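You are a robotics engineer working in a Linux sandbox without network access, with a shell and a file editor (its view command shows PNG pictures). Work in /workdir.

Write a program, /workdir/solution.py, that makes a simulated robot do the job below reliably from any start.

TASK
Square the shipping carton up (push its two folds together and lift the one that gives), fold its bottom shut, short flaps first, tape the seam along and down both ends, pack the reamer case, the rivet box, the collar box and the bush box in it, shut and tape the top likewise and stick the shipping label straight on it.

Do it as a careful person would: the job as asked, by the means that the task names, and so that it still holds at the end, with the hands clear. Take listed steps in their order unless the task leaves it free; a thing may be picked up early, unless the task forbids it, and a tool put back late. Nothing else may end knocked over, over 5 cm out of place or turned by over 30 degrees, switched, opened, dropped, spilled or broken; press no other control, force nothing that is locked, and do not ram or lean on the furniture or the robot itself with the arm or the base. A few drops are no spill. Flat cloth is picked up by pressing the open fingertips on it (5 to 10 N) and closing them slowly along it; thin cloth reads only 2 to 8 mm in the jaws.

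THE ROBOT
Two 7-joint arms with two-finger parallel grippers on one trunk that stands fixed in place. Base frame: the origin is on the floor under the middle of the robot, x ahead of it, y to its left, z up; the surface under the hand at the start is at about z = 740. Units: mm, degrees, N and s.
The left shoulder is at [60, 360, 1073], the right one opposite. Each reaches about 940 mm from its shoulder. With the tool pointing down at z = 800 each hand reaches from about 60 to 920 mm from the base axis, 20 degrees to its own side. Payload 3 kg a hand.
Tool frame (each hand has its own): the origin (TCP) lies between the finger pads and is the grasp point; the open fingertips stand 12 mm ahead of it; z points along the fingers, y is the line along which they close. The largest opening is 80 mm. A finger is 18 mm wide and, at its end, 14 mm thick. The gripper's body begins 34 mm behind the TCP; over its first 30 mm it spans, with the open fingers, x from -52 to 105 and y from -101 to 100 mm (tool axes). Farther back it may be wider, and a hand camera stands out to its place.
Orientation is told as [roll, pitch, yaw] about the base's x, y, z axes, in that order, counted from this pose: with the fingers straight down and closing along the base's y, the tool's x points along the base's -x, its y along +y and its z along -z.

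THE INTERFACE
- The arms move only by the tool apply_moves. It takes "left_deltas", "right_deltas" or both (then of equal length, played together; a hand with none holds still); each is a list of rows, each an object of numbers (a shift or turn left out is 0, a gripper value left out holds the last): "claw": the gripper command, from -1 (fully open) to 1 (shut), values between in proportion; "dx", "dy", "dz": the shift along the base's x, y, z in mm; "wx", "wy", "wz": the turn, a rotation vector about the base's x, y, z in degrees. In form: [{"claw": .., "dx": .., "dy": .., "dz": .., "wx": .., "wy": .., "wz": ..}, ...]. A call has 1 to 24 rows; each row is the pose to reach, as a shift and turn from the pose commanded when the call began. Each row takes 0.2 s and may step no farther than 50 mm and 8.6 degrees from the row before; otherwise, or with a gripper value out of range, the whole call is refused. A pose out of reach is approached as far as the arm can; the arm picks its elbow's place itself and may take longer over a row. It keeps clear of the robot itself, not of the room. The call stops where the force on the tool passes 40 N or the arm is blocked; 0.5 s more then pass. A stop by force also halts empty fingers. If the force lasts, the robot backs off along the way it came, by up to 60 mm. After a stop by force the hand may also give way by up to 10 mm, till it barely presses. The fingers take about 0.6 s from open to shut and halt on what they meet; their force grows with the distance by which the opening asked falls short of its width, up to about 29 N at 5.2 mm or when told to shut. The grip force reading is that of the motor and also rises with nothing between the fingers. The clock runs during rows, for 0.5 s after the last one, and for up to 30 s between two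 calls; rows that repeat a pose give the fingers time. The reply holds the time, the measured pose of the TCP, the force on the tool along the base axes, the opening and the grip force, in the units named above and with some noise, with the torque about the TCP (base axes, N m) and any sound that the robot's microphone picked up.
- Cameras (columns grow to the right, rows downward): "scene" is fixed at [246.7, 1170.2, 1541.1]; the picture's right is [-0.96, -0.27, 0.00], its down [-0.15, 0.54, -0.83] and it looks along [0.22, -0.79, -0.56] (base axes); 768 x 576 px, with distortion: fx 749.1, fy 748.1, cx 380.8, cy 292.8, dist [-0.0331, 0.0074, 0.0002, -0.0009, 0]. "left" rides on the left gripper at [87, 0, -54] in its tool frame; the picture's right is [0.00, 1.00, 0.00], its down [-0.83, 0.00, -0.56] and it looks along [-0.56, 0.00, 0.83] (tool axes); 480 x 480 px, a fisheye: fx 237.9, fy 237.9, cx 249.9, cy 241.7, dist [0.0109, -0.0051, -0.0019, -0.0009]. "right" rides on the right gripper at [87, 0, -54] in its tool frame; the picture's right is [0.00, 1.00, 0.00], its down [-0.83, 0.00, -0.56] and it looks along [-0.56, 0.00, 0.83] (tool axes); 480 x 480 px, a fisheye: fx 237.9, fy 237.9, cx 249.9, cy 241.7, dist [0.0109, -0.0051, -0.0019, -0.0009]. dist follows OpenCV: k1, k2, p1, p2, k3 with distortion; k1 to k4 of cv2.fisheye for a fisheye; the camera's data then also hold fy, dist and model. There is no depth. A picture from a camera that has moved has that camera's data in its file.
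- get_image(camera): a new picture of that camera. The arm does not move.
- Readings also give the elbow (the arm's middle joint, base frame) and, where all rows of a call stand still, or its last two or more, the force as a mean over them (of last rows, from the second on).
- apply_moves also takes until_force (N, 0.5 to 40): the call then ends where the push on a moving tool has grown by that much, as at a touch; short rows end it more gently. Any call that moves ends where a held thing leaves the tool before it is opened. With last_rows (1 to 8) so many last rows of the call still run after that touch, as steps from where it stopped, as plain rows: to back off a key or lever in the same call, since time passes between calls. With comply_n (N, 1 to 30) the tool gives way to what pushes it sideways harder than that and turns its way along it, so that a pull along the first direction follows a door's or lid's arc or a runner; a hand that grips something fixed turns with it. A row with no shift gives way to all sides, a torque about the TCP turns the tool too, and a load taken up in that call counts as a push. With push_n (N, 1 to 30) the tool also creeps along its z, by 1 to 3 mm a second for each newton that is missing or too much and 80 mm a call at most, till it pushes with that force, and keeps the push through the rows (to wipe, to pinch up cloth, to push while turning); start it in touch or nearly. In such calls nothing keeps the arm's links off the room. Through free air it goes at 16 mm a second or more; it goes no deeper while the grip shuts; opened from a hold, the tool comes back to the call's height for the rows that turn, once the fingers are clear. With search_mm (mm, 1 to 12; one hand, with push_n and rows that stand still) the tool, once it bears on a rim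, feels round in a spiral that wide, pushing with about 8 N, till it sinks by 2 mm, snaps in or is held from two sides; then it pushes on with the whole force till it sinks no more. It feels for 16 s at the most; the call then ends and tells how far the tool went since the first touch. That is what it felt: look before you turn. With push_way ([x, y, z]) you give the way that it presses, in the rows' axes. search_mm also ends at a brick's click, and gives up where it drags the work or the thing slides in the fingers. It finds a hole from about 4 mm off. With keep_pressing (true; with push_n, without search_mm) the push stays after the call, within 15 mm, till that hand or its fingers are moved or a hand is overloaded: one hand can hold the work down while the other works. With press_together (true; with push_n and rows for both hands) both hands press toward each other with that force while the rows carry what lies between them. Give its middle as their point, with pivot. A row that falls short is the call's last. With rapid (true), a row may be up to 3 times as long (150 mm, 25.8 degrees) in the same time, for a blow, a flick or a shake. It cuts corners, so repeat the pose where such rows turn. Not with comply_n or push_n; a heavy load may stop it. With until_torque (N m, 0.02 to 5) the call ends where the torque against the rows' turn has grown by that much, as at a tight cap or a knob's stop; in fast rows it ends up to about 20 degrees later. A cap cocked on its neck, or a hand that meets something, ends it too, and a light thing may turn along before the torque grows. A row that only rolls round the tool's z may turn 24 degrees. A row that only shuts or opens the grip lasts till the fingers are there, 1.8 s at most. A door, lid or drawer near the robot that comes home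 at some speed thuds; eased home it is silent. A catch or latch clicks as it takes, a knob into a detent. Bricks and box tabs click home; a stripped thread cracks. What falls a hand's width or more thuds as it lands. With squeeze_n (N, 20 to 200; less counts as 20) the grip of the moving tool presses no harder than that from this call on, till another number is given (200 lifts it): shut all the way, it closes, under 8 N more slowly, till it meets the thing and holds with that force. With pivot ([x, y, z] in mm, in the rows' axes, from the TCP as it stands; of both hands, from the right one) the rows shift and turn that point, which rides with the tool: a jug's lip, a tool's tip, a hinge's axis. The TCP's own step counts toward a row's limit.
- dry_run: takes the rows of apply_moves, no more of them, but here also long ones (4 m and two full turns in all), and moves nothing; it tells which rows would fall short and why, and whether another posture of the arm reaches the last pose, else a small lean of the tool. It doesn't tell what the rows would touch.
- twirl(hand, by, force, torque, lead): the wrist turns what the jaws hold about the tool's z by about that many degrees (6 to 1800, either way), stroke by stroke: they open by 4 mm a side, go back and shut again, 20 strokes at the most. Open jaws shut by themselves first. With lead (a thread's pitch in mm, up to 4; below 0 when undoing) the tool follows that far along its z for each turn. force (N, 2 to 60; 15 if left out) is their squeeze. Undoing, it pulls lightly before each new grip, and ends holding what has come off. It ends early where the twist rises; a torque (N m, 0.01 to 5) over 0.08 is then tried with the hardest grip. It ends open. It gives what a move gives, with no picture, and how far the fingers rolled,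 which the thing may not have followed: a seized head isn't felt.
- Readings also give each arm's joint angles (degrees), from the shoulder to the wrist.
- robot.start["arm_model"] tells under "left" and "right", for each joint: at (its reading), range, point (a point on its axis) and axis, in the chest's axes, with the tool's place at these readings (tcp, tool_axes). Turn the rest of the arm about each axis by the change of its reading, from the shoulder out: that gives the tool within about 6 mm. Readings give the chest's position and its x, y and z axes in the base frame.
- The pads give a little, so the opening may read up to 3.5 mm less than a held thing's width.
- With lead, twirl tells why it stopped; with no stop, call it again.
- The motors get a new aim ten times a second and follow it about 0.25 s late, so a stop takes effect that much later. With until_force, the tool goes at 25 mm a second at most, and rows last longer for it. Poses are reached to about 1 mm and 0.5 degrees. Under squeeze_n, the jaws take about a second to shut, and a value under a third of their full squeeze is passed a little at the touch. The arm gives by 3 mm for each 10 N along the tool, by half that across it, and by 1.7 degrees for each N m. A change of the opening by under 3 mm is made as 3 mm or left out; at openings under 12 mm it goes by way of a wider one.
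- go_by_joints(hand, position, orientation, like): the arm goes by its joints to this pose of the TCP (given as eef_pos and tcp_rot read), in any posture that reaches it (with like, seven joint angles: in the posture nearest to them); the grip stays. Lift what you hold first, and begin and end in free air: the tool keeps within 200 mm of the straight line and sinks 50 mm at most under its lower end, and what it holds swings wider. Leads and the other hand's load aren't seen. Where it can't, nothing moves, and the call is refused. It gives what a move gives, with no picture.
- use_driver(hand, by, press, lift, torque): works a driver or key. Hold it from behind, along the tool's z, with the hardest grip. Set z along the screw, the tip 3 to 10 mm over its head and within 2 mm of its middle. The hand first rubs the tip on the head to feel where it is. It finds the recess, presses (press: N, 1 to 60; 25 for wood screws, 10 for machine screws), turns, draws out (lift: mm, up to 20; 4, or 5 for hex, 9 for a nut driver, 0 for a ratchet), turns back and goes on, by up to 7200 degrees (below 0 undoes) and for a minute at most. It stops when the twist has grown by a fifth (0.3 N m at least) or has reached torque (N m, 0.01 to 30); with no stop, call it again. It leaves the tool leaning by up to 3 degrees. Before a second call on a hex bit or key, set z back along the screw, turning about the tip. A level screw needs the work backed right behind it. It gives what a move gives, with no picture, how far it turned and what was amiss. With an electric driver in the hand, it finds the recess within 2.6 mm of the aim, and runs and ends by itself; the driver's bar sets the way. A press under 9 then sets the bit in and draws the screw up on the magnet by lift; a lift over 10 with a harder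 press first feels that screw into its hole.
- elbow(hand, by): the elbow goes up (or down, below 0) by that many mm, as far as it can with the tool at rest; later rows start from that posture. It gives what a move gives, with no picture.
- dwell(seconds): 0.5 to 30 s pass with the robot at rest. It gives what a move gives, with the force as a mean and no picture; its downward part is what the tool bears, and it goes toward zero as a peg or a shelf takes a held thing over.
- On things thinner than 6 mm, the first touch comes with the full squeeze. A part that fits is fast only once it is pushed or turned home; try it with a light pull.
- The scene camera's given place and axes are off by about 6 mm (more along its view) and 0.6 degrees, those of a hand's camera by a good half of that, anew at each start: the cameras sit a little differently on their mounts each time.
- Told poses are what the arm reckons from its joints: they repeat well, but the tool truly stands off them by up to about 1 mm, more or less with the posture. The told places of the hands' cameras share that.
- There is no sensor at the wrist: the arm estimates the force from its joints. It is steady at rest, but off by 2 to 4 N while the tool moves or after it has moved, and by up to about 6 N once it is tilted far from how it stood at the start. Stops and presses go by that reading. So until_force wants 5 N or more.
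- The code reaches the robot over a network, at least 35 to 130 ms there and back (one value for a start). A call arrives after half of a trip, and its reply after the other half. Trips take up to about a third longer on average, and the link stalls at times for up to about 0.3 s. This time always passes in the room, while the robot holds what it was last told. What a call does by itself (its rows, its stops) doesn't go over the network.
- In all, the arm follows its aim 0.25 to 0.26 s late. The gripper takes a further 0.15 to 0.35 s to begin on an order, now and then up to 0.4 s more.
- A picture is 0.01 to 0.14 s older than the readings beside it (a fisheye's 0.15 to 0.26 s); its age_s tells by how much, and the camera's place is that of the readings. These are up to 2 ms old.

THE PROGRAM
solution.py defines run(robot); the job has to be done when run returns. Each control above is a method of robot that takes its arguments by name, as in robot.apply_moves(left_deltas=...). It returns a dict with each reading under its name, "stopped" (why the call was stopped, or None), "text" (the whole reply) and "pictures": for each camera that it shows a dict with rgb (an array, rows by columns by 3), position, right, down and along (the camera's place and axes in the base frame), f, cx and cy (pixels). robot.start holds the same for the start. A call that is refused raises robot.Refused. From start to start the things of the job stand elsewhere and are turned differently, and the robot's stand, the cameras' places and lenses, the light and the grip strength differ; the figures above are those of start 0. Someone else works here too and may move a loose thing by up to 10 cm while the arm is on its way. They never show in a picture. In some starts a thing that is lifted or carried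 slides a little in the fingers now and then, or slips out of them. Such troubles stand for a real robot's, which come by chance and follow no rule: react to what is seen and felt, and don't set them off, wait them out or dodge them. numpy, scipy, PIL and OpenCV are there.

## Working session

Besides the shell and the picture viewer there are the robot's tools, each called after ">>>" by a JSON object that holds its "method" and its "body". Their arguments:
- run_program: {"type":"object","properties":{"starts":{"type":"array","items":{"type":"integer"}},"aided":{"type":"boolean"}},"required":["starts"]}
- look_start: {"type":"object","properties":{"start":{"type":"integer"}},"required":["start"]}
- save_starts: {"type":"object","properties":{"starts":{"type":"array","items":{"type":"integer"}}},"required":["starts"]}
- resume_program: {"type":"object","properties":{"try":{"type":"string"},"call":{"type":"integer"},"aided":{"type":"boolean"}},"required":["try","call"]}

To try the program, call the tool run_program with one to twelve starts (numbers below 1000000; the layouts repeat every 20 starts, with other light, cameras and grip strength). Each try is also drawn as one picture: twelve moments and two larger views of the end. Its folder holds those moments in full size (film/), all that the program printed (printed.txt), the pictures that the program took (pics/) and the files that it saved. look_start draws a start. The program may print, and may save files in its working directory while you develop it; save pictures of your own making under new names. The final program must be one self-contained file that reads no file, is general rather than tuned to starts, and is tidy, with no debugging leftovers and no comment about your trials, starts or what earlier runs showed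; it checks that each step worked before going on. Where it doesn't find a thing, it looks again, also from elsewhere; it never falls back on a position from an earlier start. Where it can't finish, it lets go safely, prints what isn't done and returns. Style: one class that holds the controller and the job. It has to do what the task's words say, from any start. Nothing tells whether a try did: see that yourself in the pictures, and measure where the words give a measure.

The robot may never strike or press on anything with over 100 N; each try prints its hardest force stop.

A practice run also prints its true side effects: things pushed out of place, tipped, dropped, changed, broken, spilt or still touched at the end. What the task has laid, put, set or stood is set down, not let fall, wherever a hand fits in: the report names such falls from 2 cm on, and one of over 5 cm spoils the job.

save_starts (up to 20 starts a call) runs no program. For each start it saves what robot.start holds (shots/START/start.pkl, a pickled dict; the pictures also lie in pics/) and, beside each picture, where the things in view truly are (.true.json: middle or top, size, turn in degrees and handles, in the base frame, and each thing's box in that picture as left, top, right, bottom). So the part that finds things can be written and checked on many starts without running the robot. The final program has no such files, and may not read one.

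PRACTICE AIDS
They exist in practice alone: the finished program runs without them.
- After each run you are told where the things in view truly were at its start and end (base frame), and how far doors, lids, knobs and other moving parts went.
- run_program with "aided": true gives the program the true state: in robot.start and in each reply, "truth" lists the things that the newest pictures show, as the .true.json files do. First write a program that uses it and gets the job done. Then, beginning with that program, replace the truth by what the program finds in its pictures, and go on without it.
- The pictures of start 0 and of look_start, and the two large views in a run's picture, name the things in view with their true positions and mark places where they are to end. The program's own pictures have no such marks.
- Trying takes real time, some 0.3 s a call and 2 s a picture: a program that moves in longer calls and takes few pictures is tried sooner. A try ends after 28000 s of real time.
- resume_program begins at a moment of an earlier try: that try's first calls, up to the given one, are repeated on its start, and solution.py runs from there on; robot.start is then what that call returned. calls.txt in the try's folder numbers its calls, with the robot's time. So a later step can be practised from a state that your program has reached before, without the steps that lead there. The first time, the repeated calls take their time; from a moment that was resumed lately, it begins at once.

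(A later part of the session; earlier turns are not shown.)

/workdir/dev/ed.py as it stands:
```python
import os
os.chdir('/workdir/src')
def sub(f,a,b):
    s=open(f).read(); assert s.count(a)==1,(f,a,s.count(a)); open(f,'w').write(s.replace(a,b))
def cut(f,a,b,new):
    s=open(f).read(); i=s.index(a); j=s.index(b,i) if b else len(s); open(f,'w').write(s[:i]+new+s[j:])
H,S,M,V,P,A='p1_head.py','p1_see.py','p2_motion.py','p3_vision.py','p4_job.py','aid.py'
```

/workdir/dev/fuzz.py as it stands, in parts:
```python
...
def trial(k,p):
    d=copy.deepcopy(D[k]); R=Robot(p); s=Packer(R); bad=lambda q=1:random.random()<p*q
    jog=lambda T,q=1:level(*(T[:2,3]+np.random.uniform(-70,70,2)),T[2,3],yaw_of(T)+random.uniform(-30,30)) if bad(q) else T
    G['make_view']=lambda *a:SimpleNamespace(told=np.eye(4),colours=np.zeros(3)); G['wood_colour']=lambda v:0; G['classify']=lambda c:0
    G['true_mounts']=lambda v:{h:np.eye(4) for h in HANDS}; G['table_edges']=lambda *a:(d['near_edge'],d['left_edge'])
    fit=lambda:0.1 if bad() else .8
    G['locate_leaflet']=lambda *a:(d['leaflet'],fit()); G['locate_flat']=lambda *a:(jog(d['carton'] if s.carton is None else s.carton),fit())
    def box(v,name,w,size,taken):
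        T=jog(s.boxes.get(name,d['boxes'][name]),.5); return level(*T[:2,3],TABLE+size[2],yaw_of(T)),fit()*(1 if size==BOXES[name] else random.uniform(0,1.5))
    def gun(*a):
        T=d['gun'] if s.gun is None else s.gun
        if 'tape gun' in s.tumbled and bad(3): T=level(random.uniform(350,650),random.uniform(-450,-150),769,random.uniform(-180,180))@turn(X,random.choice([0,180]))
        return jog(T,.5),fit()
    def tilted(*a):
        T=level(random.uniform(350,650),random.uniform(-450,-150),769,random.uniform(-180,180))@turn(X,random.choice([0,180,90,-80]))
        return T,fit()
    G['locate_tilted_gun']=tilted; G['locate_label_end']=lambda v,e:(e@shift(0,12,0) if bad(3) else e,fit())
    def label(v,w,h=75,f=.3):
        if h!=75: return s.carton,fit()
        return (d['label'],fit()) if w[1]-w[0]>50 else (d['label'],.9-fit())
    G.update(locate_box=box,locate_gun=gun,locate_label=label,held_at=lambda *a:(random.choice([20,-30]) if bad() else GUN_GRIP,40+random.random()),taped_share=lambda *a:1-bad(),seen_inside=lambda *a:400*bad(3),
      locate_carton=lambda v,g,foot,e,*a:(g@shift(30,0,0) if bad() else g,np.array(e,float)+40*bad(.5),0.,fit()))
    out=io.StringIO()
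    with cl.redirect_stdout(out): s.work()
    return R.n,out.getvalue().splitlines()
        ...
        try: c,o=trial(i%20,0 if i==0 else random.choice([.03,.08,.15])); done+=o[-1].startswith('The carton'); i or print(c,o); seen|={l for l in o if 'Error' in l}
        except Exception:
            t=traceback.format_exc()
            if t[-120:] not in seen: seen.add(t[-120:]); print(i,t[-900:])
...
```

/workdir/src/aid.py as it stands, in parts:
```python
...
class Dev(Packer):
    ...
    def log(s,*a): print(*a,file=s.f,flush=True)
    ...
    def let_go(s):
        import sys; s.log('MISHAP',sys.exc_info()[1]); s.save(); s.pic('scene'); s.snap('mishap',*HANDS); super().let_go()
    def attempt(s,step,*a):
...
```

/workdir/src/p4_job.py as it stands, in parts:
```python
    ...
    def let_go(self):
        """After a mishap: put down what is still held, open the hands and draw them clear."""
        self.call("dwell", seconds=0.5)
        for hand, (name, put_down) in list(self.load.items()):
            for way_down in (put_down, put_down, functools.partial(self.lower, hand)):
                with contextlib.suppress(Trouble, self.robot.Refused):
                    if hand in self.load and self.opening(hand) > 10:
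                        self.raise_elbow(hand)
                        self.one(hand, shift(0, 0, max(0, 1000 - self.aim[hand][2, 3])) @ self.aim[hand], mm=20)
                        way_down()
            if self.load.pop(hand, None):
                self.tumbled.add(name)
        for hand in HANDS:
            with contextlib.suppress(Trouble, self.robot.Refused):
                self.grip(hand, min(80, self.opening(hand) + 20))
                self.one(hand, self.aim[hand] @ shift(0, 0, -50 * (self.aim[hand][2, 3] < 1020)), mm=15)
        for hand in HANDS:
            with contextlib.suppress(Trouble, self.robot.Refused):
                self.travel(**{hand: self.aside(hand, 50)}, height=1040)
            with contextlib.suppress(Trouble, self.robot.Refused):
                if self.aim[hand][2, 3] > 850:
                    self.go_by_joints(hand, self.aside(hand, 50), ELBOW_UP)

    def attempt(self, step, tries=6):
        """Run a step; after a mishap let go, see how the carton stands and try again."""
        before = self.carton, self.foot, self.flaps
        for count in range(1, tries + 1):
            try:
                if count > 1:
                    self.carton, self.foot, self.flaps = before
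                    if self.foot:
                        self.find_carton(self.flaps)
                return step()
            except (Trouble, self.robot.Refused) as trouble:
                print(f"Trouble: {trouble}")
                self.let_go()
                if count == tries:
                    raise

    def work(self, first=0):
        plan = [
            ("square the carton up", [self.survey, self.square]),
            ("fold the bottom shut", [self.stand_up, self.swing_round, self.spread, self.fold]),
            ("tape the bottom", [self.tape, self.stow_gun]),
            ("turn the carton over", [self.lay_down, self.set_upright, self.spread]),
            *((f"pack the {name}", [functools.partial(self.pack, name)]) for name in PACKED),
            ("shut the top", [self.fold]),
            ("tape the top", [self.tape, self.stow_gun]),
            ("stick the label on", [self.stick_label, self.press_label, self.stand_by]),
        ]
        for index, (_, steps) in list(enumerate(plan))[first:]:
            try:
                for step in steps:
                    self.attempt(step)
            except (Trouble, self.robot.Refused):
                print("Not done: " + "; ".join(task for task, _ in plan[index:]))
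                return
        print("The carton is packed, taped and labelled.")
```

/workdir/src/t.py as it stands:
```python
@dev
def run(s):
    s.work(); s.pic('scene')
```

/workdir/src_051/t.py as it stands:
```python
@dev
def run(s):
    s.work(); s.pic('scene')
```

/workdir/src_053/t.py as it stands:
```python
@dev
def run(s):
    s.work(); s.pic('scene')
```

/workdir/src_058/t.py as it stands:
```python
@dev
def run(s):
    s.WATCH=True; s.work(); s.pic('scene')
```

```bash
cd /workdir/dev; python3 - <<'E'
from ed import *
sub(P,"""            except (Trouble, self.robot.Refused) as trouble:
                print(f"Trouble: {trouble}")""","""            except Exception as trouble:
                print(f"Trouble: {trouble}")""")
sub(P,"""            except (Trouble, self.robot.Refused):
                print("Not done""","""            except Exception:
                print("Not done""")
sub(P,"""                with contextlib.suppress(Trouble, self.robot.Refused):
                    if hand in self.load and""","""                with contextlib.suppress(Exception):
                    if hand in self.load and""")
sub(A,"import sys; s.log('MISHAP',sys.exc_info()[1]);","import sys,traceback; s.log('MISHAP',sys.exc_info()[1],'' if isinstance(sys.exc_info()[1],Trouble) else traceback.format_exc());")
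sub('/workdir/dev/fuzz.py',"    out=io.StringIO()\n","""    out=io.StringIO(); lg=s.let_go
    def let_go():
        if not isinstance(sys.exc_info()[1],(Trouble,Refused)): print(traceback.format_exc()[-700:],file=sys.stderr)
        lg()
    s.let_go=let_go
""")
E
python3 fuzz.py 8 2>&1 | grep -v "^not run" | tail; cd ../src; ./mk t.py; cat ../lg ../sm ../tp ../ctx
```

```text
371 ['The carton is packed, taped and labelled.']
done 7 of 8 []
#!/bin/bash
d=$(ls -d /workdir/runs/${1}* | tail -1); sed 's/M\[[^]]*\]//g; s/Q\[[^]]*\]//g; s/  */ /g; s/\[ /[/g' $d/log.txt | cut -c1-${2:-230}
#!/bin/bash
# short summary of runs: steps, mishaps, carton sightings
for d in /workdir/runs/${1}*; do echo "== $(basename $d) $(grep -oE ' t=[0-9]+' $d/log.txt | tail -1) $(cat $d/printed.txt | tr '\n' '|' | cut -c1-${3:-400})"; grep -E "${2:-MISHAP|NOT FOUND|Traceback|Error}" $d/log.txt | sed 's/M\[[^]]*\]//g; s/Q\[[^]]*\]//g; s/  */ /g; s/\[ /[/g' | cut -c1-${4:-200}; done
#!/bin/bash
# tp RUN N lines width: lines of the Nth tape step
awk -v n=$2 '/^STEP tape/{c++} c>=n' runs/$1/log.txt | grep -v "let_go\| PIC" | sed -n "$3" | sed 's/Q\[[^]]*\]//g; s/  */ /g; s/\[ /[/g; s/stops so far.*//' | cut -c1-${4:-150}
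#!/bin/bash
# ctx RUN before after width : lines round each MISHAP
./lg $1 ${4:-190} | grep -v "let_go\| PIC " | grep -B${2:-4} -A${3:-3} "^MISHAP\|^TROUBLE\|Traceback"
```

>>> {"method": "run_program", "body": {"starts": [52,102,103,104,107,110,111,115,116,118], "aided": true}}

```text
start 52: the program ran to its end; ended at 856 s after 407 calls; force stops 0; side effects: none; picture: runs/085_start52/film.png
truly, at the start (base frame, mm): shipping carton middle [587.0, -151.0, 742.0], turned -110.0 degrees; reamer case middle [460.0, 307.0, 752.0], turned 17.0 degrees; shipping carton inside top [545.0, -136.0, 818.0], turned -110.0 degrees; rivet box middle [497.0, 197.0, 758.0], turned -6.0 degrees; collar box middle [673.0, 75.0, 758.0], turned 141.0 degrees; bush box middle [352.0, -13.0, 757.0], turned 5.0 degrees; shipping label middle [737.0, -414.0, 815.0], turned -69.0 degrees; shipping carton back bottom flap middle [453.0, -262.0, 751.0], turned to 0.0 degrees (shut 90.0, open 0.0); shipping carton back wall middle [536.0, -292.0, 751.0], turned to 178.0 degrees (shut 90.0, open 0.0); shipping carton back top flap middle [620.0, -322.0, 751.0], turned to 0.0 degrees (shut 90.0, open 0.0); shipping carton front bottom flap middle [503.0, -121.0, 742.0], turned to 0.0 degrees (shut 90.0, open 0.0); red tape gun middle [505.0, -504.0, 769.0], turned -1.0 degrees; shipping carton left bottom flap middle [517.0, -94.0, 748.0], turned to 0.0 degrees (shut 90.0, open 0.0); shipping carton left wall middle [597.0, -122.0, 748.0], turned to 2.0 degrees (shut 90.0, open 0.0); shipping carton front top flap middle [670.0, -180.0, 742.0], turned to 0.0 degrees (shut 90.0, open 0.0); shipping carton left top flap middle [677.0, -151.0, 748.0], turned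 to 0.0 degrees (shut 90.0, open 0.0)
truly, at the end (base frame, mm): shipping carton middle [558.0, 76.0, 792.0], turned -2.0 degrees; shipping label middle [560.0, 35.0, 845.0], turned -91.0 degrees; red tape gun middle [498.0, -506.0, 769.0], turned 0.0 degrees; green tray middle [442.0, 553.0, 757.0], turned -90.0 degrees; shipping carton back top flap middle [560.0, -39.0, 843.0], turned to 89.7 degrees (shut 90.0, open 0.0); shipping carton front top flap middle [556.0, 38.0, 843.0], turned to 90.0 degrees (shut 90.0, open 0.0); shipping carton back wall middle [558.0, -77.0, 792.0], turned to 92.5 degrees (shut 90.0, open 0.0); shipping carton left top flap middle [489.0, 4.0, 839.0], turned to 89.7 degrees (shut 90.0, open 0.0); label feeder middle [761.0, -404.0, 777.0], turned -69.0 degrees; red tray middle [647.0, 550.0, 757.0], turned -90.0 degrees; shipping carton right top flap middle [627.0, -5.0, 839.0], turned to 89.7 degrees (shut 90.0, open 0.0); shipping carton left wall middle [451.0, 3.0, 792.0], turned to 87.5 degrees (shut 90.0, open 0.0)
truly, parts that move: shipping carton back bottom flap turns from 90 (shut) to 0 (open) degrees: 0 at the start, -88.7 to 90.1 on the way, 90 at the end; shipping carton back wall turns from 90 (shut) to 0 (open) degrees: 178 at the start, 45 to 178 on the way, 92.5 at the end; shipping carton back top flap turns from 90 (shut) to 0 (open) degrees: 0 at the start, -88.1 to 90 on the way, 89.7 at the end; shipping carton front bottom flap turns from 90 (shut) to 0 (open) degrees: 0 at the start, -88.8 to 90.3 on the way, 90 at the end; shipping carton left bottom flap turns from 90 (shut) to 0 (open) degrees: 0 at the start, 0 to 100.1 on the way, 89.7 at the end; shipping carton left wall turns from 90 (shut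) to 0 (open) degrees: 2 at the start, 2 to 135 on the way, 87.5 at the end; shipping carton front top flap turns from 90 (shut) to 0 (open) degrees: 0 at the start, -88.1 to 90 on the way, 90 at the end; shipping carton left top flap turns from 90 (shut) to 0 (open) degrees: 0 at the start, -1.6 to 101.2 on the way, 89.7 at the end
Trouble: the fingers missed the bush box
The carton is packed, taped and labelled.

start 102: the program ran to its end; ended at 840 s after 374 calls; force stops 0; side effects: none; picture: runs/085_start102/film.png
truly, at the start (base frame, mm): shipping carton middle [438.0, -53.0, 742.0], turned -66.0 degrees; reamer case middle [593.0, 319.0, 752.0], turned -127.0 degrees; shipping carton inside top [397.0, -71.0, 818.0], turned -66.0 degrees; rivet box middle [438.0, 159.0, 758.0], turned 101.0 degrees; collar box middle [526.0, 186.0, 758.0], turned -107.0 degrees; bush box middle [456.0, 360.0, 757.0], turned -80.0 degrees; shipping label middle [730.0, -368.0, 815.0], turned -97.0 degrees; label feeder middle [756.0, -371.0, 777.0], turned -97.0 degrees; shipping carton right top flap middle [589.0, -182.0, 744.0], turned to -0.0 degrees (shut 90.0, open 0.0); shipping carton back top flap middle [580.0, -153.0, 751.0], turned to 0.0 degrees (shut 90.0, open 0.0); shipping carton right wall middle [512.0, -217.0, 744.0], turned to 2.0 degrees (shut 90.0, open 0.0); shipping carton back wall middle [499.0, -190.0, 751.0], turned to 178.0 degrees (shut 90.0, open 0.0); red tape gun middle [511.0, -447.0, 769.0], turned 14.0 degrees; shipping carton right bottom flap middle [434.0, -252.0, 744.0], turned to -0.0 degrees (shut 90.0, open 0.0); shipping carton back bottom flap middle [418.0, -226.0, 751.0], turned to 0.0 degrees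 (shut 90.0, open 0.0); shipping carton left top flap middle [503.0, 9.0, 748.0], turned to 0.0 degrees (shut 90.0, open 0.0)
truly, at the end (base frame, mm): shipping carton middle [561.0, 90.0, 792.0], turned -1.0 degrees; shipping label middle [563.0, 51.0, 845.0], turned -90.0 degrees; red tape gun middle [508.0, -444.0, 769.0], turned 16.0 degrees; shipping carton front top flap middle [561.0, 52.0, 843.0], turned to 90.0 degrees (shut 90.0, open 0.0); shipping carton back top flap middle [562.0, -25.0, 843.0], turned to 89.7 degrees (shut 90.0, open 0.0); shipping carton back wall middle [561.0, -63.0, 792.0], turned to 91.3 degrees (shut 90.0, open 0.0); label feeder middle [756.0, -371.0, 777.0], turned -97.0 degrees; shipping carton left top flap middle [493.0, 16.0, 839.0], turned to 89.7 degrees (shut 90.0, open 0.0); green tray middle [442.0, 603.0, 757.0], turned -90.0 degrees; shipping carton left wall middle [455.0, 16.0, 792.0], turned to 88.7 degrees (shut 90.0, open 0.0); shipping carton right top flap middle [630.0, 11.0, 839.0], turned to 89.7 degrees (shut 90.0, open 0.0); red tray middle [647.0, 600.0, 757.0], turned -90.0 degrees
truly, parts that move: shipping carton right top flap turns from 90 (shut) to 0 (open) degrees: -0 at the start, -1.1 to 99.6 on the way, 89.7 at the end; shipping carton back top flap turns from 90 (shut) to 0 (open) degrees: 0 at the start, -88.5 to 90.1 on the way, 89.7 at the end; shipping carton right wall turns from 90 (shut) to 0 (open) degrees: 2 at the start, 2 to 135 on the way, 88.7 at the end; shipping carton back wall turns from 90 (shut) to 0 (open) degrees: 178 at the start, 45 to 178 on the way, 91.3 at the end; shipping carton right bottom flap turns from 90 (shut) to 0 (open) degrees: -0 at the start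, -0 to 103.1 on the way, 89.7 at the end; shipping carton back bottom flap turns from 90 (shut) to 0 (open) degrees: 0 at the start, -89.1 to 90.1 on the way, 90 at the end; shipping carton left top flap turns from 90 (shut) to 0 (open) degrees: 0 at the start, 0 to 99 on the way, 89.7 at the end; shipping carton front top flap turns from 90 (shut) to 0 (open) degrees: 0 at the start, -89.2 to 90.1 on the way, 90 at the end
The carton is packed, taped and labelled.

start 103: the program ran to its end; ended at 822 s after 375 calls; force stops 0; side effects: none; picture: runs/085_start103/film.png
truly, at the start (base frame, mm): shipping carton middle [402.0, 20.0, 742.0], turned -90.0 degrees; reamer case middle [592.0, 120.0, 752.0], turned 67.0 degrees; shipping carton inside top [357.0, 20.0, 818.0], turned -90.0 degrees; rivet box middle [389.0, 286.0, 758.0], turned -100.0 degrees; collar box middle [243.0, 345.0, 758.0], turned -82.0 degrees; bush box middle [592.0, 274.0, 757.0], turned 96.0 degrees; shipping label middle [627.0, -335.0, 815.0], turned -90.0 degrees; leaflet middle [781.0, 15.0, 873.0], turned -90.0 degrees; shipping carton back top flap middle [491.0, -130.0, 751.0], turned to 0.0 degrees (shut 90.0, open 0.0); red tray middle [547.0, 650.0, 757.0], turned -90.0 degrees; label feeder middle [653.0, -335.0, 777.0], turned -90.0 degrees; shipping carton front top flap middle [491.0, 20.0, 742.0], turned to 0.0 degrees (shut 90.0, open 0.0); shipping carton back wall middle [402.0, -130.0, 751.0], turned to 178.0 degrees (shut 90.0, open 0.0); shipping carton left top flap middle [487.0, 50.0, 748.0], turned to 0.0 degrees (shut 90.0, open 0.0); green tray middle [342.0, 653.0, 757.0], turned -90.0 degrees; shipping carton left wall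 middle [402.0, 50.0, 748.0], turned to 2.0 degrees (shut 90.0, open 0.0)
truly, at the end (base frame, mm): shipping carton middle [525.0, 128.0, 792.0], turned -1.0 degrees; shipping label middle [528.0, 88.0, 846.0], turned -91.0 degrees; red tape gun middle [406.0, -421.0, 769.0], turned 1.0 degrees; label feeder middle [653.0, -335.0, 777.0], turned -90.0 degrees; shipping carton front top flap middle [524.0, 90.0, 843.0], turned to 90.0 degrees (shut 90.0, open 0.0); shipping carton back top flap middle [528.0, 12.0, 843.0], turned to 89.7 degrees (shut 90.0, open 0.0); shipping carton back wall middle [527.0, -26.0, 792.0], turned to 92.4 degrees (shut 90.0, open 0.0); shipping carton left top flap middle [457.0, 54.0, 839.0], turned to 89.7 degrees (shut 90.0, open 0.0); red tray middle [547.0, 650.0, 757.0], turned -90.0 degrees; shipping carton right top flap middle [595.0, 48.0, 839.0], turned to 89.7 degrees (shut 90.0, open 0.0); shipping carton left wall middle [419.0, 54.0, 792.0], turned to 87.6 degrees (shut 90.0, open 0.0); green tray middle [342.0, 653.0, 757.0], turned -90.0 degrees
truly, parts that move: shipping carton back top flap turns from 90 (shut) to 0 (open) degrees: 0 at the start, -88.6 to 90.1 on the way, 89.7 at the end; shipping carton front top flap turns from 90 (shut) to 0 (open) degrees: 0 at the start, -89.2 to 90.1 on the way, 90 at the end; shipping carton back wall turns from 90 (shut) to 0 (open) degrees: 178 at the start, 45.4 to 178 on the way, 92.4 at the end; shipping carton left top flap turns from 90 (shut) to 0 (open) degrees: 0 at the start, 0 to 99.1 on the way, 89.7 at the end; shipping carton left wall turns from 90 (shut) to 0 (open) degrees: 2 at the start, 2 to 134.6 on the way, 87.6 at the end; shipping carton back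 bottom flap turns from 90 (shut) to 0 (open) degrees: 0 at the start, -90.5 to 90.3 on the way, 90 at the end; shipping carton left bottom flap turns from 90 (shut) to 0 (open) degrees: 0 at the start, 0 to 101.8 on the way, 89.7 at the end; shipping carton right top flap turns from 90 (shut) to 0 (open) degrees: -0 at the start, -1.3 to 97.8 on the way, 89.7 at the end
The carton is packed, taped and labelled.

start 104: the program ran to its end; ended at 837 s after 388 calls; force stops 0; side effects: none; picture: runs/085_start104/film.png
truly, at the start (base frame, mm): shipping carton middle [429.0, -42.0, 742.0], turned -76.0 degrees; reamer case middle [604.0, 289.0, 752.0], turned -170.0 degrees; shipping carton inside top [386.0, -53.0, 818.0], turned -76.0 degrees; rivet box middle [383.0, 137.0, 758.0], turned 111.0 degrees; collar box middle [507.0, 164.0, 758.0], turned -145.0 degrees; bush box middle [408.0, 261.0, 757.0], turned 104.0 degrees; shipping label middle [696.0, -331.0, 815.0], turned -95.0 degrees; shipping carton right top flap middle [556.0, -196.0, 744.0], turned to -0.0 degrees (shut 90.0, open 0.0); shipping carton back top flap middle [552.0, -165.0, 751.0], turned to 0.0 degrees (shut 90.0, open 0.0); label feeder middle [721.0, -333.0, 777.0], turned -95.0 degrees; shipping carton right wall middle [474.0, -217.0, 744.0], turned to 2.0 degrees (shut 90.0, open 0.0); shipping carton back wall middle [466.0, -187.0, 751.0], turned to 178.0 degrees (shut 90.0, open 0.0); shipping carton right bottom flap middle [392.0, -238.0, 744.0], turned to -0.0 degrees (shut 90.0, open 0.0); shipping carton back bottom flap middle [380.0, -209.0, 751.0], turned to 0.0 degrees (shut 90.0, open 0.0); shipping carton left top flap middle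 [504.0, 8.0, 748.0], turned to 0.0 degrees (shut 90.0, open 0.0); leaflet middle [799.0, -10.0, 873.0], turned -91.0 degrees
truly, at the end (base frame, mm): shipping carton middle [544.0, 123.0, 792.0], turned 0.0 degrees; shipping label middle [542.0, 85.0, 845.0], turned -89.0 degrees; shipping carton back top flap middle [550.0, 7.0, 843.0], turned to 89.7 degrees (shut 90.0, open 0.0); label feeder middle [721.0, -333.0, 777.0], turned -95.0 degrees; red tape gun middle [510.0, -524.0, 769.0], turned -7.0 degrees; shipping carton front top flap middle [544.0, 85.0, 843.0], turned to 90.0 degrees (shut 90.0, open 0.0); shipping carton back wall middle [550.0, -31.0, 792.0], turned to 92.3 degrees (shut 90.0, open 0.0); green tray middle [442.0, 603.0, 757.0], turned -90.0 degrees; shipping carton left top flap middle [478.0, 47.0, 839.0], turned to 89.7 degrees (shut 90.0, open 0.0); red tray middle [647.0, 600.0, 757.0], turned -90.0 degrees; shipping carton right top flap middle [616.0, 45.0, 839.0], turned to 89.7 degrees (shut 90.0, open 0.0); shipping carton left wall middle [440.0, 46.0, 792.0], turned to 87.7 degrees (shut 90.0, open 0.0)
truly, parts that move: shipping carton right top flap turns from 90 (shut) to 0 (open) degrees: -0 at the start, -0 to 97.2 on the way, 89.7 at the end; shipping carton back top flap turns from 90 (shut) to 0 (open) degrees: 0 at the start, -88.5 to 90.1 on the way, 89.7 at the end; shipping carton right wall turns from 90 (shut) to 0 (open) degrees: 2 at the start, 2 to 135 on the way, 87.7 at the end; shipping carton back wall turns from 90 (shut) to 0 (open) degrees: 178 at the start, 45 to 178 on the way, 92.3 at the end; shipping carton right bottom flap turns from 90 (shut) to 0 (open) degrees: -0 at the start, -0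 to 102.7 on the way, 89.7 at the end; shipping carton back bottom flap turns from 90 (shut) to 0 (open) degrees: 0 at the start, -90 to 90.3 on the way, 90 at the end; shipping carton left top flap turns from 90 (shut) to 0 (open) degrees: 0 at the start, -0.1 to 100.8 on the way, 89.7 at the end; shipping carton front top flap turns from 90 (shut) to 0 (open) degrees: 0 at the start, -88.5 to 90.1 on the way, 90 at the end
The carton is packed, taped and labelled.

start 107: the program ran to its end; ended at 1094 s after 533 calls; force stops 0; side effects: none; picture: runs/085_start107/film.png
truly, at the start (base frame, mm): shipping carton middle [502.0, -80.0, 742.0], turned -90.0 degrees; reamer case middle [702.0, -23.0, 752.0], turned 146.0 degrees; shipping carton inside top [457.0, -80.0, 818.0], turned -90.0 degrees; rivet box middle [405.0, 109.0, 758.0], turned -73.0 degrees; collar box middle [447.0, 309.0, 758.0], turned 67.0 degrees; bush box middle [603.0, 248.0, 757.0], turned -77.0 degrees; shipping label middle [727.0, -435.0, 815.0], turned -90.0 degrees; shipping carton back top flap middle [591.0, -230.0, 751.0], turned to 0.0 degrees (shut 90.0, open 0.0); shipping carton back wall middle [502.0, -230.0, 751.0], turned to 178.0 degrees (shut 90.0, open 0.0); label feeder middle [753.0, -435.0, 777.0], turned -90.0 degrees; red tape gun middle [511.0, -525.0, 769.0], turned 0.0 degrees; shipping carton back bottom flap middle [413.0, -230.0, 751.0], turned to 0.0 degrees (shut 90.0, open 0.0); shipping carton left top flap middle [587.0, -50.0, 748.0], turned to 0.0 degrees (shut 90.0, open 0.0); red tray middle [647.0, 550.0, 757.0], turned -90.0 degrees; shipping carton front top flap middle [591.0, -80.0, 742.0], turned to 0.0 degrees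 (shut 90.0, open 0.0); shipping carton left wall middle [502.0, -50.0, 748.0], turned to 2.0 degrees (shut 90.0, open 0.0)
truly, at the end (base frame, mm): shipping carton middle [560.0, 77.0, 792.0], turned -1.0 degrees; shipping label middle [563.0, 37.0, 845.0], turned -91.0 degrees; red tape gun middle [488.0, -538.0, 769.0], turned 2.0 degrees; green tray middle [442.0, 553.0, 757.0], turned -90.0 degrees; shipping carton front top flap middle [559.0, 38.0, 843.0], turned to 90.2 degrees (shut 90.0, open 0.0); shipping carton back top flap middle [563.0, -39.0, 843.0], turned to 89.9 degrees (shut 90.0, open 0.0); shipping carton back wall middle [562.0, -77.0, 792.0], turned to 92.4 degrees (shut 90.0, open 0.0); shipping carton left top flap middle [492.0, 3.0, 839.0], turned to 89.9 degrees (shut 90.0, open 0.0); label feeder middle [752.0, -435.0, 777.0], turned -90.0 degrees; red tray middle [647.0, 550.0, 757.0], turned -90.0 degrees; shipping carton right top flap middle [630.0, -3.0, 839.0], turned to 89.9 degrees (shut 90.0, open 0.0); shipping carton left wall middle [454.0, 2.0, 792.0], turned to 87.6 degrees (shut 90.0, open 0.0)
truly, parts that move: shipping carton back top flap turns from 90 (shut) to 0 (open) degrees: 0 at the start, -89.4 to 90.3 on the way, 89.9 at the end; shipping carton back wall turns from 90 (shut) to 0 (open) degrees: 178 at the start, 45.4 to 178 on the way, 92.4 at the end; shipping carton back bottom flap turns from 90 (shut) to 0 (open) degrees: 0 at the start, -89 to 90.3 on the way, 90 at the end; shipping carton left top flap turns from 90 (shut) to 0 (open) degrees: 0 at the start, 0 to 99.7 on the way, 89.9 at the end; shipping carton front top flap turns from 90 (shut) to 0 (open) degrees: 0 at the start, -89.2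 to 90.3 on the way, 90.2 at the end; shipping carton left wall turns from 90 (shut) to 0 (open) degrees: 2 at the start, 2 to 134.6 on the way, 87.6 at the end; shipping carton front bottom flap turns from 90 (shut) to 0 (open) degrees: 0 at the start, -90 to 90.3 on the way, 90 at the end; shipping carton left bottom flap turns from 90 (shut) to 0 (open) degrees: 0 at the start, 0 to 101.5 on the way, 89.7 at the end
Trouble: stopped in row 3 (left hand): the held thing left the tool
Trouble: stopped in row 11 (left hand): the held thing left the tool
Trouble: stopped in row 7 (left hand): the held thing left the tool
Trouble: stopped in row 3 (left hand): the held thing left the tool
Trouble: stopped in row 5 (right hand): the held thing left the tool
The carton is packed, taped and labelled.

start 110: the program ran to its end; ended at 809 s after 364 calls; force stops 0; side effects: none; picture: runs/085_start110/film.png
truly, at the start (base frame, mm): reamer case middle [553.0, 458.0, 752.0], turned -26.0 degrees; shipping carton inside top [517.0, 10.0, 818.0], turned -138.0 degrees; rivet box middle [421.0, 272.0, 758.0], turned 112.0 degrees; collar box middle [565.0, 241.0, 758.0], turned 65.0 degrees; bush box middle [425.0, 373.0, 757.0], turned 178.0 degrees; shipping label middle [730.0, -305.0, 815.0], turned -105.0 degrees; shipping carton back bottom flap middle [376.0, -58.0, 751.0], turned to 0.0 degrees (shut 90.0, open 0.0); shipping carton back wall middle [436.0, -124.0, 751.0], turned to 178.0 degrees (shut 90.0, open 0.0); shipping carton right bottom flap middle [357.0, -81.0, 744.0], turned to -0.0 degrees (shut 90.0, open 0.0); shipping carton right wall middle [413.0, -144.0, 744.0], turned to 2.0 degrees (shut 90.0, open 0.0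); shipping carton front bottom flap middle [488.0, 42.0, 742.0], turned to 0.0 degrees (shut 90.0, open 0.0); shipping carton left bottom flap middle [513.0, 60.0, 748.0], turned to 0.0 degrees (shut 90.0, open 0.0); shipping carton back top flap middle [496.0, -190.0, 751.0], turned to 0.0 degrees (shut 90.0, open 0.0); shipping carton left wall middle [570.0, -3.0, 748.0], turned to 2.0 degrees (shut 90.0, open 0.0); shipping carton right top flap middle [471.0, -207.0, 744.0], turned to -0.0 degrees (shut 90.0, open 0.0); shipping carton front top flap middle [607.0, -90.0, 742.0], turned to 0.0 degrees (shut 90.0, open 0.0)
truly, at the end (base frame, mm): shipping carton middle [557.0, 142.0, 792.0], turned -2.0 degrees; shipping label middle [559.0, 102.0, 845.0], turned -91.0 degrees; red tape gun middle [496.0, -385.0, 769.0], turned 2.0 degrees; shipping carton front top flap middle [556.0, 104.0, 843.0], turned to 90.0 degrees (shut 90.0, open 0.0); shipping carton back top flap middle [559.0, 26.0, 843.0], turned to 89.7 degrees (shut 90.0, open 0.0); shipping carton back wall middle [558.0, -12.0, 792.0], turned to 92.3 degrees (shut 90.0, open 0.0); label feeder middle [755.0, -311.0, 777.0], turned -105.0 degrees; shipping carton left top flap middle [489.0, 69.0, 839.0], turned to 89.7 degrees (shut 90.0, open 0.0); shipping carton left wall middle [451.0, 68.0, 792.0], turned to 87.7 degrees (shut 90.0, open 0.0); shipping carton right top flap middle [626.0, 61.0, 839.0], turned to 89.7 degrees (shut 90.0, open 0.0); green tray middle [442.0, 703.0, 757.0], turned -90.0 degrees
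truly, parts that move: shipping carton back bottom flap turns from 90 (shut) to 0 (open) degrees: 0 at the start, -90.2 to 90.3 on the way, 90 at the end; shipping carton back wall turns from 90 (shut) to 0 (open) degrees: 178 at the start, 45.7 to 178 on the way, 92.3 at the end; shipping carton right bottom flap turns from 90 (shut) to 0 (open) degrees: -0 at the start, -0 to 102.9 on the way, 89.7 at the end; shipping carton right wall turns from 90 (shut) to 0 (open) degrees: 2 at the start, 2 to 134.3 on the way, 87.7 at the end; shipping carton front bottom flap turns from 90 (shut) to 0 (open) degrees: 0 at the start, -90.5 to 90.3 on the way, 90 at the end; shipping carton left bottom flap turns from 90 (shut) to 0 (open) degrees: 0 at the start, 0 to 101.9 on the way, 89.7 at the end; shipping carton back top flap turns from 90 (shut) to 0 (open) degrees: 0 at the start, -88.4 to 90.1 on the way, 89.7 at the end; shipping carton left wall turns from 90 (shut) to 0 (open) degrees: 2 at the start, 2 to 134.3 on the way, 87.7 at the end
The carton is packed, taped and labelled.

start 111: the program ran to its end; ended at 885 s after 421 calls; force stops 0; side effects: none; picture: runs/085_start111/film.png
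truly, at the start (base frame, mm): shipping carton middle [616.0, -34.0, 742.0], turned -63.0 degrees; reamer case middle [616.0, 282.0, 752.0], turned -1.0 degrees; shipping carton inside top [577.0, -54.0, 818.0], turned -63.0 degrees; rivet box middle [434.0, 351.0, 758.0], turned -25.0 degrees; collar box middle [737.0, 242.0, 758.0], turned 79.0 degrees; bush box middle [646.0, 155.0, 757.0], turned -19.0 degrees; shipping label middle [801.0, -379.0, 815.0], turned -80.0 degrees; shipping carton back bottom flap middle [606.0, -207.0, 751.0], turned to 0.0 degrees (shut 90.0, open 0.0); shipping carton right bottom flap middle [623.0, -232.0, 744.0], turned to -0.0 degrees (shut 90.0, open 0.0); shipping carton back wall middle [685.0, -167.0, 751.0], turned to 178.0 degrees (shut 90.0, open 0.0); shipping carton left wall middle [603.0, -7.0, 748.0], turned to 2.0 degrees (shut 90.0, open 0.0); shipping carton left top flap middle [678.0, 32.0, 748.0], turned to 0.0 degrees (shut 90.0, open 0.0); shipping carton front bottom flap middle [537.0, -74.0, 742.0], turned to 0.0 degrees (shut 90.0, open 0.0); shipping carton left bottom flap middle [527.0, -46.0, 748.0], turned to 0.0 degrees (shut 90.0, open 0.0); shipping carton back top flap middle [764.0, -126.0, 751.0], turned to -0.0 degrees (shut 90.0, open 0.0); shipping carton front top flap middle [695.0, 7.0, 742.0], turned to 0.0 degrees (shut 90.0, open 0.0)
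truly, at the end (base frame, mm): shipping carton middle [562.0, 78.0, 792.0], turned -2.0 degrees; shipping label middle [565.0, 42.0, 845.0], turned -92.0 degrees; red tape gun middle [551.0, -504.0, 769.0], turned -10.0 degrees; shipping carton front top flap middle [560.0, 40.0, 843.0], turned to 90.0 degrees (shut 90.0, open 0.0); shipping carton back top flap middle [564.0, -37.0, 843.0], turned to 89.7 degrees (shut 90.0, open 0.0); shipping carton back wall middle [563.0, -75.0, 792.0], turned to 92.5 degrees (shut 90.0, open 0.0); shipping carton left top flap middle [494.0, 6.0, 839.0], turned to 89.7 degrees (shut 90.0, open 0.0); green tray middle [492.0, 603.0, 757.0], turned -90.0 degrees; shipping carton left wall middle [455.0, 5.0, 792.0], turned to 87.5 degrees (shut 90.0, open 0.0); shipping carton right top flap middle [631.0, -3.0, 839.0], turned to 89.7 degrees (shut 90.0, open 0.0); shipping carton back bottom flap middle [564.0, -37.0, 742.0], turned to 90.0 degrees (shut 90.0, open 0.0)
truly, parts that move: shipping carton back bottom flap turns from 90 (shut) to 0 (open) degrees: 0 at the start, -90.2 to 90.1 on the way, 90 at the end; shipping carton right bottom flap turns from 90 (shut) to 0 (open) degrees: -0 at the start, -0.1 to 104.6 on the way, 89.7 at the end; shipping carton back wall turns from 90 (shut) to 0 (open) degrees: 178 at the start, 45 to 178 on the way, 92.5 at the end; shipping carton left wall turns from 90 (shut) to 0 (open) degrees: 2 at the start, 2 to 135 on the way, 87.5 at the end; shipping carton left top flap turns from 90 (shut) to 0 (open) degrees: 0 at the start, 0 to 99.9 on the way, 89.7 at the end; shipping carton front bottom flap turns from 90 (shut) to 0 (open) degrees: 0 at the start, -90.9 to 90.3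 on the way, 90.1 at the end; shipping carton left bottom flap turns from 90 (shut) to 0 (open) degrees: 0 at the start, 0 to 101.1 on the way, 89.7 at the end; shipping carton back top flap turns from 90 (shut) to 0 (open) degrees: -0 at the start, -88.7 to 90.1 on the way, 89.7 at the end
Trouble: stopped in row 16 (right hand): the held thing left the tool
The carton is packed, taped and labelled.

start 115: the program ran to its end; ended at 942 s after 459 calls; force stops 0; side effects: none; picture: runs/085_start115/film.png
truly, at the start (base frame, mm): shipping carton middle [402.0, 20.0, 742.0], turned -90.0 degrees; reamer case middle [606.0, 31.0, 752.0], turned -27.0 degrees; shipping carton inside top [357.0, 20.0, 818.0], turned -90.0 degrees; rivet box middle [355.0, 185.0, 758.0], turned -12.0 degrees; collar box middle [431.0, 399.0, 758.0], turned -66.0 degrees; bush box middle [553.0, 153.0, 757.0], turned 5.0 degrees; shipping label middle [627.0, -335.0, 815.0], turned -90.0 degrees; shipping carton back top flap middle [491.0, -130.0, 751.0], turned to 0.0 degrees (shut 90.0, open 0.0); leaflet middle [781.0, 15.0, 873.0], turned -90.0 degrees; label feeder middle [653.0, -335.0, 777.0], turned -90.0 degrees; shipping carton front top flap middle [491.0, 20.0, 742.0], turned to 0.0 degrees (shut 90.0, open 0.0); shipping carton back wall middle [402.0, -130.0, 751.0], turned to 178.0 degrees (shut 90.0, open 0.0); shipping carton left top flap middle [487.0, 50.0, 748.0], turned to 0.0 degrees (shut 90.0, open 0.0); shipping carton left wall middle [402.0, 50.0, 748.0], turned to 2.0 degrees (shut 90.0, open 0.0); shipping carton back bottom flap middle [313.0, -130.0, 751.0], turned to 0.0 degrees (shut 90.0, open 0.0); red tape gun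 middle [411.0, -425.0, 769.0], turned 0.0 degrees
truly, at the end (base frame, mm): shipping carton middle [524.0, 125.0, 792.0], turned 0.0 degrees; shipping label middle [526.0, 87.0, 845.0], turned -89.0 degrees; red tape gun middle [404.0, -420.0, 769.0], turned 1.0 degrees; label feeder middle [653.0, -335.0, 777.0], turned -90.0 degrees; shipping carton front top flap middle [524.0, 86.0, 843.0], turned to 90.1 degrees (shut 90.0, open 0.0); shipping carton back top flap middle [528.0, 9.0, 843.0], turned to 89.8 degrees (shut 90.0, open 0.0); shipping carton back wall middle [528.0, -29.0, 792.0], turned to 91.6 degrees (shut 90.0, open 0.0); shipping carton left top flap middle [457.0, 49.0, 839.0], turned to 89.8 degrees (shut 90.0, open 0.0); shipping carton right top flap middle [595.0, 47.0, 839.0], turned to 89.8 degrees (shut 90.0, open 0.0); red tray middle [547.0, 650.0, 757.0], turned -90.0 degrees; shipping carton left wall middle [419.0, 48.0, 792.0], turned to 88.4 degrees (shut 90.0, open 0.0); shipping carton front bottom flap middle [524.0, 86.0, 742.0], turned to 90.0 degrees (shut 90.0, open 0.0)
truly, parts that move: shipping carton back top flap turns from 90 (shut) to 0 (open) degrees: 0 at the start, -89.5 to 90.1 on the way, 89.8 at the end; shipping carton front top flap turns from 90 (shut) to 0 (open) degrees: 0 at the start, -88.4 to 90.2 on the way, 90.1 at the end; shipping carton back wall turns from 90 (shut) to 0 (open) degrees: 178 at the start, 45.2 to 178 on the way, 91.6 at the end; shipping carton left top flap turns from 90 (shut) to 0 (open) degrees: 0 at the start, -0.6 to 101.1 on the way, 89.8 at the end; shipping carton left wall turns from 90 (shut) to 0 (open) degrees: 2 at the start, 2 to 134.8 on the way, 88.4 at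 the end; shipping carton back bottom flap turns from 90 (shut) to 0 (open) degrees: 0 at the start, -90.2 to 90.2 on the way, 90 at the end; shipping carton left bottom flap turns from 90 (shut) to 0 (open) degrees: 0 at the start, 0 to 101.6 on the way, 89.7 at the end; shipping carton right wall turns from 90 (shut) to 0 (open) degrees: 2 at the start, 2 to 134.8 on the way, 88.4 at the end
Trouble: stopped in row 3 (left hand): the held thing left the tool
Trouble: the fingers did not close on the bush box
Trouble: stopped in row 3 (left hand): the held thing left the tool
The carton is packed, taped and labelled.

start 116: the program ran to its end; ended at 808 s after 373 calls; force stops 0; side effects: none; picture: runs/085_start116/film.png
truly, at the start (base frame, mm): shipping carton middle [502.0, -30.0, 742.0], turned -90.0 degrees; reamer case middle [722.0, -3.0, 752.0], turned -104.0 degrees; shipping carton inside top [457.0, -30.0, 818.0], turned -90.0 degrees; rivet box middle [564.0, 312.0, 758.0], turned -18.0 degrees; collar box middle [654.0, 226.0, 758.0], turned -5.0 degrees; bush box middle [416.0, 327.0, 757.0], turned -97.0 degrees; shipping label middle [727.0, -385.0, 815.0], turned -90.0 degrees; shipping carton back top flap middle [591.0, -180.0, 751.0], turned to 0.0 degrees (shut 90.0, open 0.0); shipping carton back wall middle [502.0, -180.0, 751.0], turned to 178.0 degrees (shut 90.0, open 0.0); shipping carton back bottom flap middle [413.0, -180.0, 751.0], turned to 0.0 degrees (shut 90.0, open 0.0); label feeder middle [753.0, -385.0, 777.0], turned -90.0 degrees; shipping carton front top flap middle [591.0, -30.0, 742.0], turned to 0.0 degrees (shut 90.0, open 0.0); red tape gun middle [511.0, -475.0, 769.0], turned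 0.0 degrees; shipping carton left top flap middle [587.0, 0.0, 748.0], turned to 0.0 degrees (shut 90.0, open 0.0); shipping carton left wall middle [502.0, 0.0, 748.0], turned to 2.0 degrees (shut 90.0, open 0.0); shipping carton front bottom flap middle [413.0, -30.0, 742.0], turned to 0.0 degrees (shut 90.0, open 0.0)
truly, at the end (base frame, mm): shipping carton middle [560.0, 80.0, 792.0], turned 0.0 degrees; shipping label middle [562.0, 42.0, 845.0], turned -90.0 degrees; red tape gun middle [502.0, -470.0, 769.0], turned 0.0 degrees; shipping carton front top flap middle [560.0, 42.0, 843.0], turned to 90.0 degrees (shut 90.0, open 0.0); shipping carton back top flap middle [565.0, -35.0, 843.0], turned to 89.7 degrees (shut 90.0, open 0.0); shipping carton back wall middle [565.0, -73.0, 792.0], turned to 92.3 degrees (shut 90.0, open 0.0); label feeder middle [753.0, -385.0, 777.0], turned -90.0 degrees; shipping carton left top flap middle [494.0, 5.0, 839.0], turned to 89.7 degrees (shut 90.0, open 0.0); green tray middle [442.0, 603.0, 757.0], turned -90.0 degrees; shipping carton left wall middle [456.0, 4.0, 792.0], turned to 87.7 degrees (shut 90.0, open 0.0); shipping carton right top flap middle [631.0, 2.0, 839.0], turned to 89.7 degrees (shut 90.0, open 0.0); red tray middle [647.0, 600.0, 757.0], turned -90.0 degrees
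truly, parts that move: shipping carton back top flap turns from 90 (shut) to 0 (open) degrees: 0 at the start, -89.3 to 90.1 on the way, 89.7 at the end; shipping carton back wall turns from 90 (shut) to 0 (open) degrees: 178 at the start, 45.3 to 178 on the way, 92.3 at the end; shipping carton back bottom flap turns from 90 (shut) to 0 (open) degrees: 0 at the start, -90.4 to 90.1 on the way, 90 at the end; shipping carton front top flap turns from 90 (shut) to 0 (open) degrees: 0 at the start, -89.1 to 90.1 on the way, 90 at the end; shipping carton left top flap turns from 90 (shut) to 0 (open) degrees: 0 at the start, -0.1 to 100.8 on the way, 89.7 at the end; shipping carton left wall turns from 90 (shut) to 0 (open) degrees: 2 at the start, 2 to 134.7 on the way, 87.7 at the end; shipping carton front bottom flap turns from 90 (shut) to 0 (open) degrees: 0 at the start, -89.8 to 90.1 on the way, 90 at the end; shipping carton left bottom flap turns from 90 (shut) to 0 (open) degrees: 0 at the start, 0 to 102.6 on the way, 89.7 at the end
The carton is packed, taped and labelled.

start 118: the program ran to its end; ended at 864 s after 407 calls; force stops 0; side effects: none; picture: runs/085_start118/film.png
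truly, at the start (base frame, mm): shipping carton middle [414.0, -50.0, 742.0], turned -104.0 degrees; reamer case middle [625.0, -40.0, 752.0], turned -93.0 degrees; shipping carton inside top [371.0, -39.0, 818.0], turned -104.0 degrees; rivet box middle [544.0, 151.0, 758.0], turned -99.0 degrees; collar box middle [365.0, 202.0, 758.0], turned 81.0 degrees; bush box middle [469.0, 248.0, 757.0], turned -94.0 degrees; shipping label middle [646.0, -398.0, 815.0], turned -59.0 degrees; shipping carton back top flap middle [464.0, -217.0, 751.0], turned to 0.0 degrees (shut 90.0, open 0.0); shipping carton back wall middle [378.0, -195.0, 751.0], turned to 178.0 degrees (shut 90.0, open 0.0); shipping carton front top flap middle [500.0, -71.0, 742.0], turned to 0.0 degrees (shut 90.0, open 0.0); shipping carton left top flap middle [504.0, -41.0, 748.0], turned to 0.0 degrees (shut 90.0, open 0.0); shipping carton back bottom flap middle [292.0, -174.0, 751.0], turned to 0.0 degrees (shut 90.0, open 0.0); shipping carton left wall middle [421.0, -20.0, 748.0], turned to 2.0 degrees (shut 90.0, open 0.0); label feeder middle [669.0, -385.0, 777.0], turned -59.0 degrees; red tape gun middle [391.0, -455.0, 769.0], turned -4.0 degrees; shipping carton front bottom flap middle [328.0, -28.0, 742.0], turned to 0.0 degrees (shut 90.0, open 0.0)
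truly, at the end (base frame, mm): shipping carton middle [539.0, 109.0, 792.0], turned -1.0 degrees; shipping label middle [547.0, 70.0, 845.0], turned -89.0 degrees; red tape gun middle [390.0, -452.0, 769.0], turned -2.0 degrees; label feeder middle [669.0, -385.0, 777.0], turned -59.0 degrees; shipping carton front top flap middle [538.0, 71.0, 843.0], turned to 90.0 degrees (shut 90.0, open 0.0); shipping carton back top flap middle [544.0, -6.0, 843.0], turned to 89.7 degrees (shut 90.0, open 0.0); shipping carton back wall middle [543.0, -44.0, 792.0], turned to 92.4 degrees (shut 90.0, open 0.0); red tray middle [547.0, 600.0, 757.0], turned -90.0 degrees; shipping carton left top flap middle [472.0, 35.0, 839.0], turned to 89.7 degrees (shut 90.0, open 0.0); green tray middle [342.0, 603.0, 757.0], turned -90.0 degrees; shipping carton right top flap middle [610.0, 30.0, 839.0], turned to 89.7 degrees (shut 90.0, open 0.0); shipping carton left wall middle [434.0, 33.0, 792.0], turned to 87.6 degrees (shut 90.0, open 0.0)
truly, parts that move: shipping carton back top flap turns from 90 (shut) to 0 (open) degrees: 0 at the start, -89 to 90.1 on the way, 89.7 at the end; shipping carton back wall turns from 90 (shut) to 0 (open) degrees: 178 at the start, 45.1 to 178 on the way, 92.4 at the end; shipping carton front top flap turns from 90 (shut) to 0 (open) degrees: 0 at the start, -88.7 to 90.1 on the way, 90 at the end; shipping carton left top flap turns from 90 (shut) to 0 (open) degrees: 0 at the start, 0 to 100.5 on the way, 89.7 at the end; shipping carton back bottom flap turns from 90 (shut) to 0 (open) degrees: 0 at the start, -90.4 to 90.3 on the way, 90 at the end; shipping carton left wall turns from 90 (shut) to 0 (open) degrees: 2 at the start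, 2 to 134.9 on the way, 87.6 at the end; shipping carton front bottom flap turns from 90 (shut) to 0 (open) degrees: 0 at the start, -89.9 to 90.3 on the way, 90 at the end; shipping carton left bottom flap turns from 90 (shut) to 0 (open) degrees: 0 at the start, 0 to 101.1 on the way, 89.7 at the end
Trouble: stopped in row 8 (left hand): the held thing left the tool
The carton is packed, taped and labelled.
```

```bash
cd /workdir; cp -r src src_085; ./sm 085 "MISHAP|NOT FOUND|Traceback|Error|LABELEND|    TAPE" 100 | cut -c1-200; ls runs/085_start107 | grep -v pkl; ls runs/085_start107/film
```

```text
== 085_start102  t=839 The carton is packed, taped and labelled.|
 TAPE 1.0
 TAPE 0.42857142857142855
 TAPE 1.0
 LABELEND [1.6 1.4 0. ] -0.6 0.56
== 085_start103  t=821 The carton is packed, taped and labelled.|
 TAPE 1.0
 TAPE 0.42857142857142855
 TAPE 1.0
 LABELEND [1.2 1.5 0. ] -0.6 0.63
== 085_start104  t=837 The carton is packed, taped and labelled.|
 TAPE 1.0
 TAPE 0.5714285714285714
 TAPE 1.0
 LABELEND [-3.5 2.7 0. ] -0.7 0.57
== 085_start107  t=1093 Trouble: stopped in row 3 (left hand): the held thing left the tool|Trouble: stopped in row 11 (left
MISHAP stopped in row 3 (left hand): the held thing left the tool 
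MISHAP stopped in row 11 (left hand): the held thing left the tool 
 TAPE 1.0
 TAPE 0.5714285714285714
MISHAP stopped in row 7 (left hand): the held thing left the tool 
MISHAP stopped in row 3 (left hand): the held thing left the tool 
MISHAP stopped in row 5 (right hand): the held thing left the tool 
 TAPE 0.0
 TAPE 1.0
 LABELEND [-0. 1. 0.] -1.0 0.64
== 085_start110  t=808 The carton is packed, taped and labelled.|
 TAPE 1.0
 TAPE 0.0
 TAPE 1.0
 LABELEND [1.2 0.5 0. ] -0.4 0.64
== 085_start111  t=884 Trouble: stopped in row 16 (right hand): the held thing left the tool|The carton is packed, taped an
MISHAP stopped in row 16 (right hand): the held thing left the tool 
 TAPE 0.0
 TAPE 1.0
 TAPE 0.42857142857142855
 TAPE 1.0
 LABELEND [0.1 3.2 0. ] -1.2 0.62
== 085_start115  t=942 Trouble: stopped in row 3 (left hand): the held thing left the tool|Trouble: the fingers did not clo
MISHAP stopped in row 3 (left hand): the held thing left the tool 
 TAPE 1.0
 TAPE 0.0
MISHAP the fingers did not close on the bush box 
MISHAP stopped in row 3 (left hand): the held thing left the tool 
 TAPE 1.0
 LABELEND [-0.5 1.5 0. ] -0.8 0.56
== 085_start116  t=808 The carton is packed, taped and labelled.|
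 TAPE 1.0
 TAPE 0.42857142857142855
 TAPE 1.0
 LABELEND [0. 0.7 0. ] -1.3 0.62
== 085_start118  t=864 Trouble: stopped in row 8 (left hand): the held thing left the tool|The carton is packed, taped and 
MISHAP stopped in row 8 (left hand): the held thing left the tool 
 TAPE 1.0
 TAPE 0.5714285714285714
 TAPE 1.0
 LABELEND [5.5 1.5 0. ] -0.3 0.6
== 085_start52  t=855 Trouble: the fingers missed the bush box|The carton is packed, taped and labelled.|
 TAPE 1.0
 TAPE 0.42857142857142855
MISHAP the fingers missed the bush box 
 TAPE 1.0
 LABELEND [1. 0.7 0. ] -1.0 0.62
calls.txt
film
film.png
log.txt
pics
printed.txt
solution.py
00_0s.png
01_45s.png
02_90s.png
03_128s.png
04_203s.png
05_305s.png
06_462s.png
07_639s.png
08_731s.png
09_855s.png
10_990s.png
11_1094s.png
```

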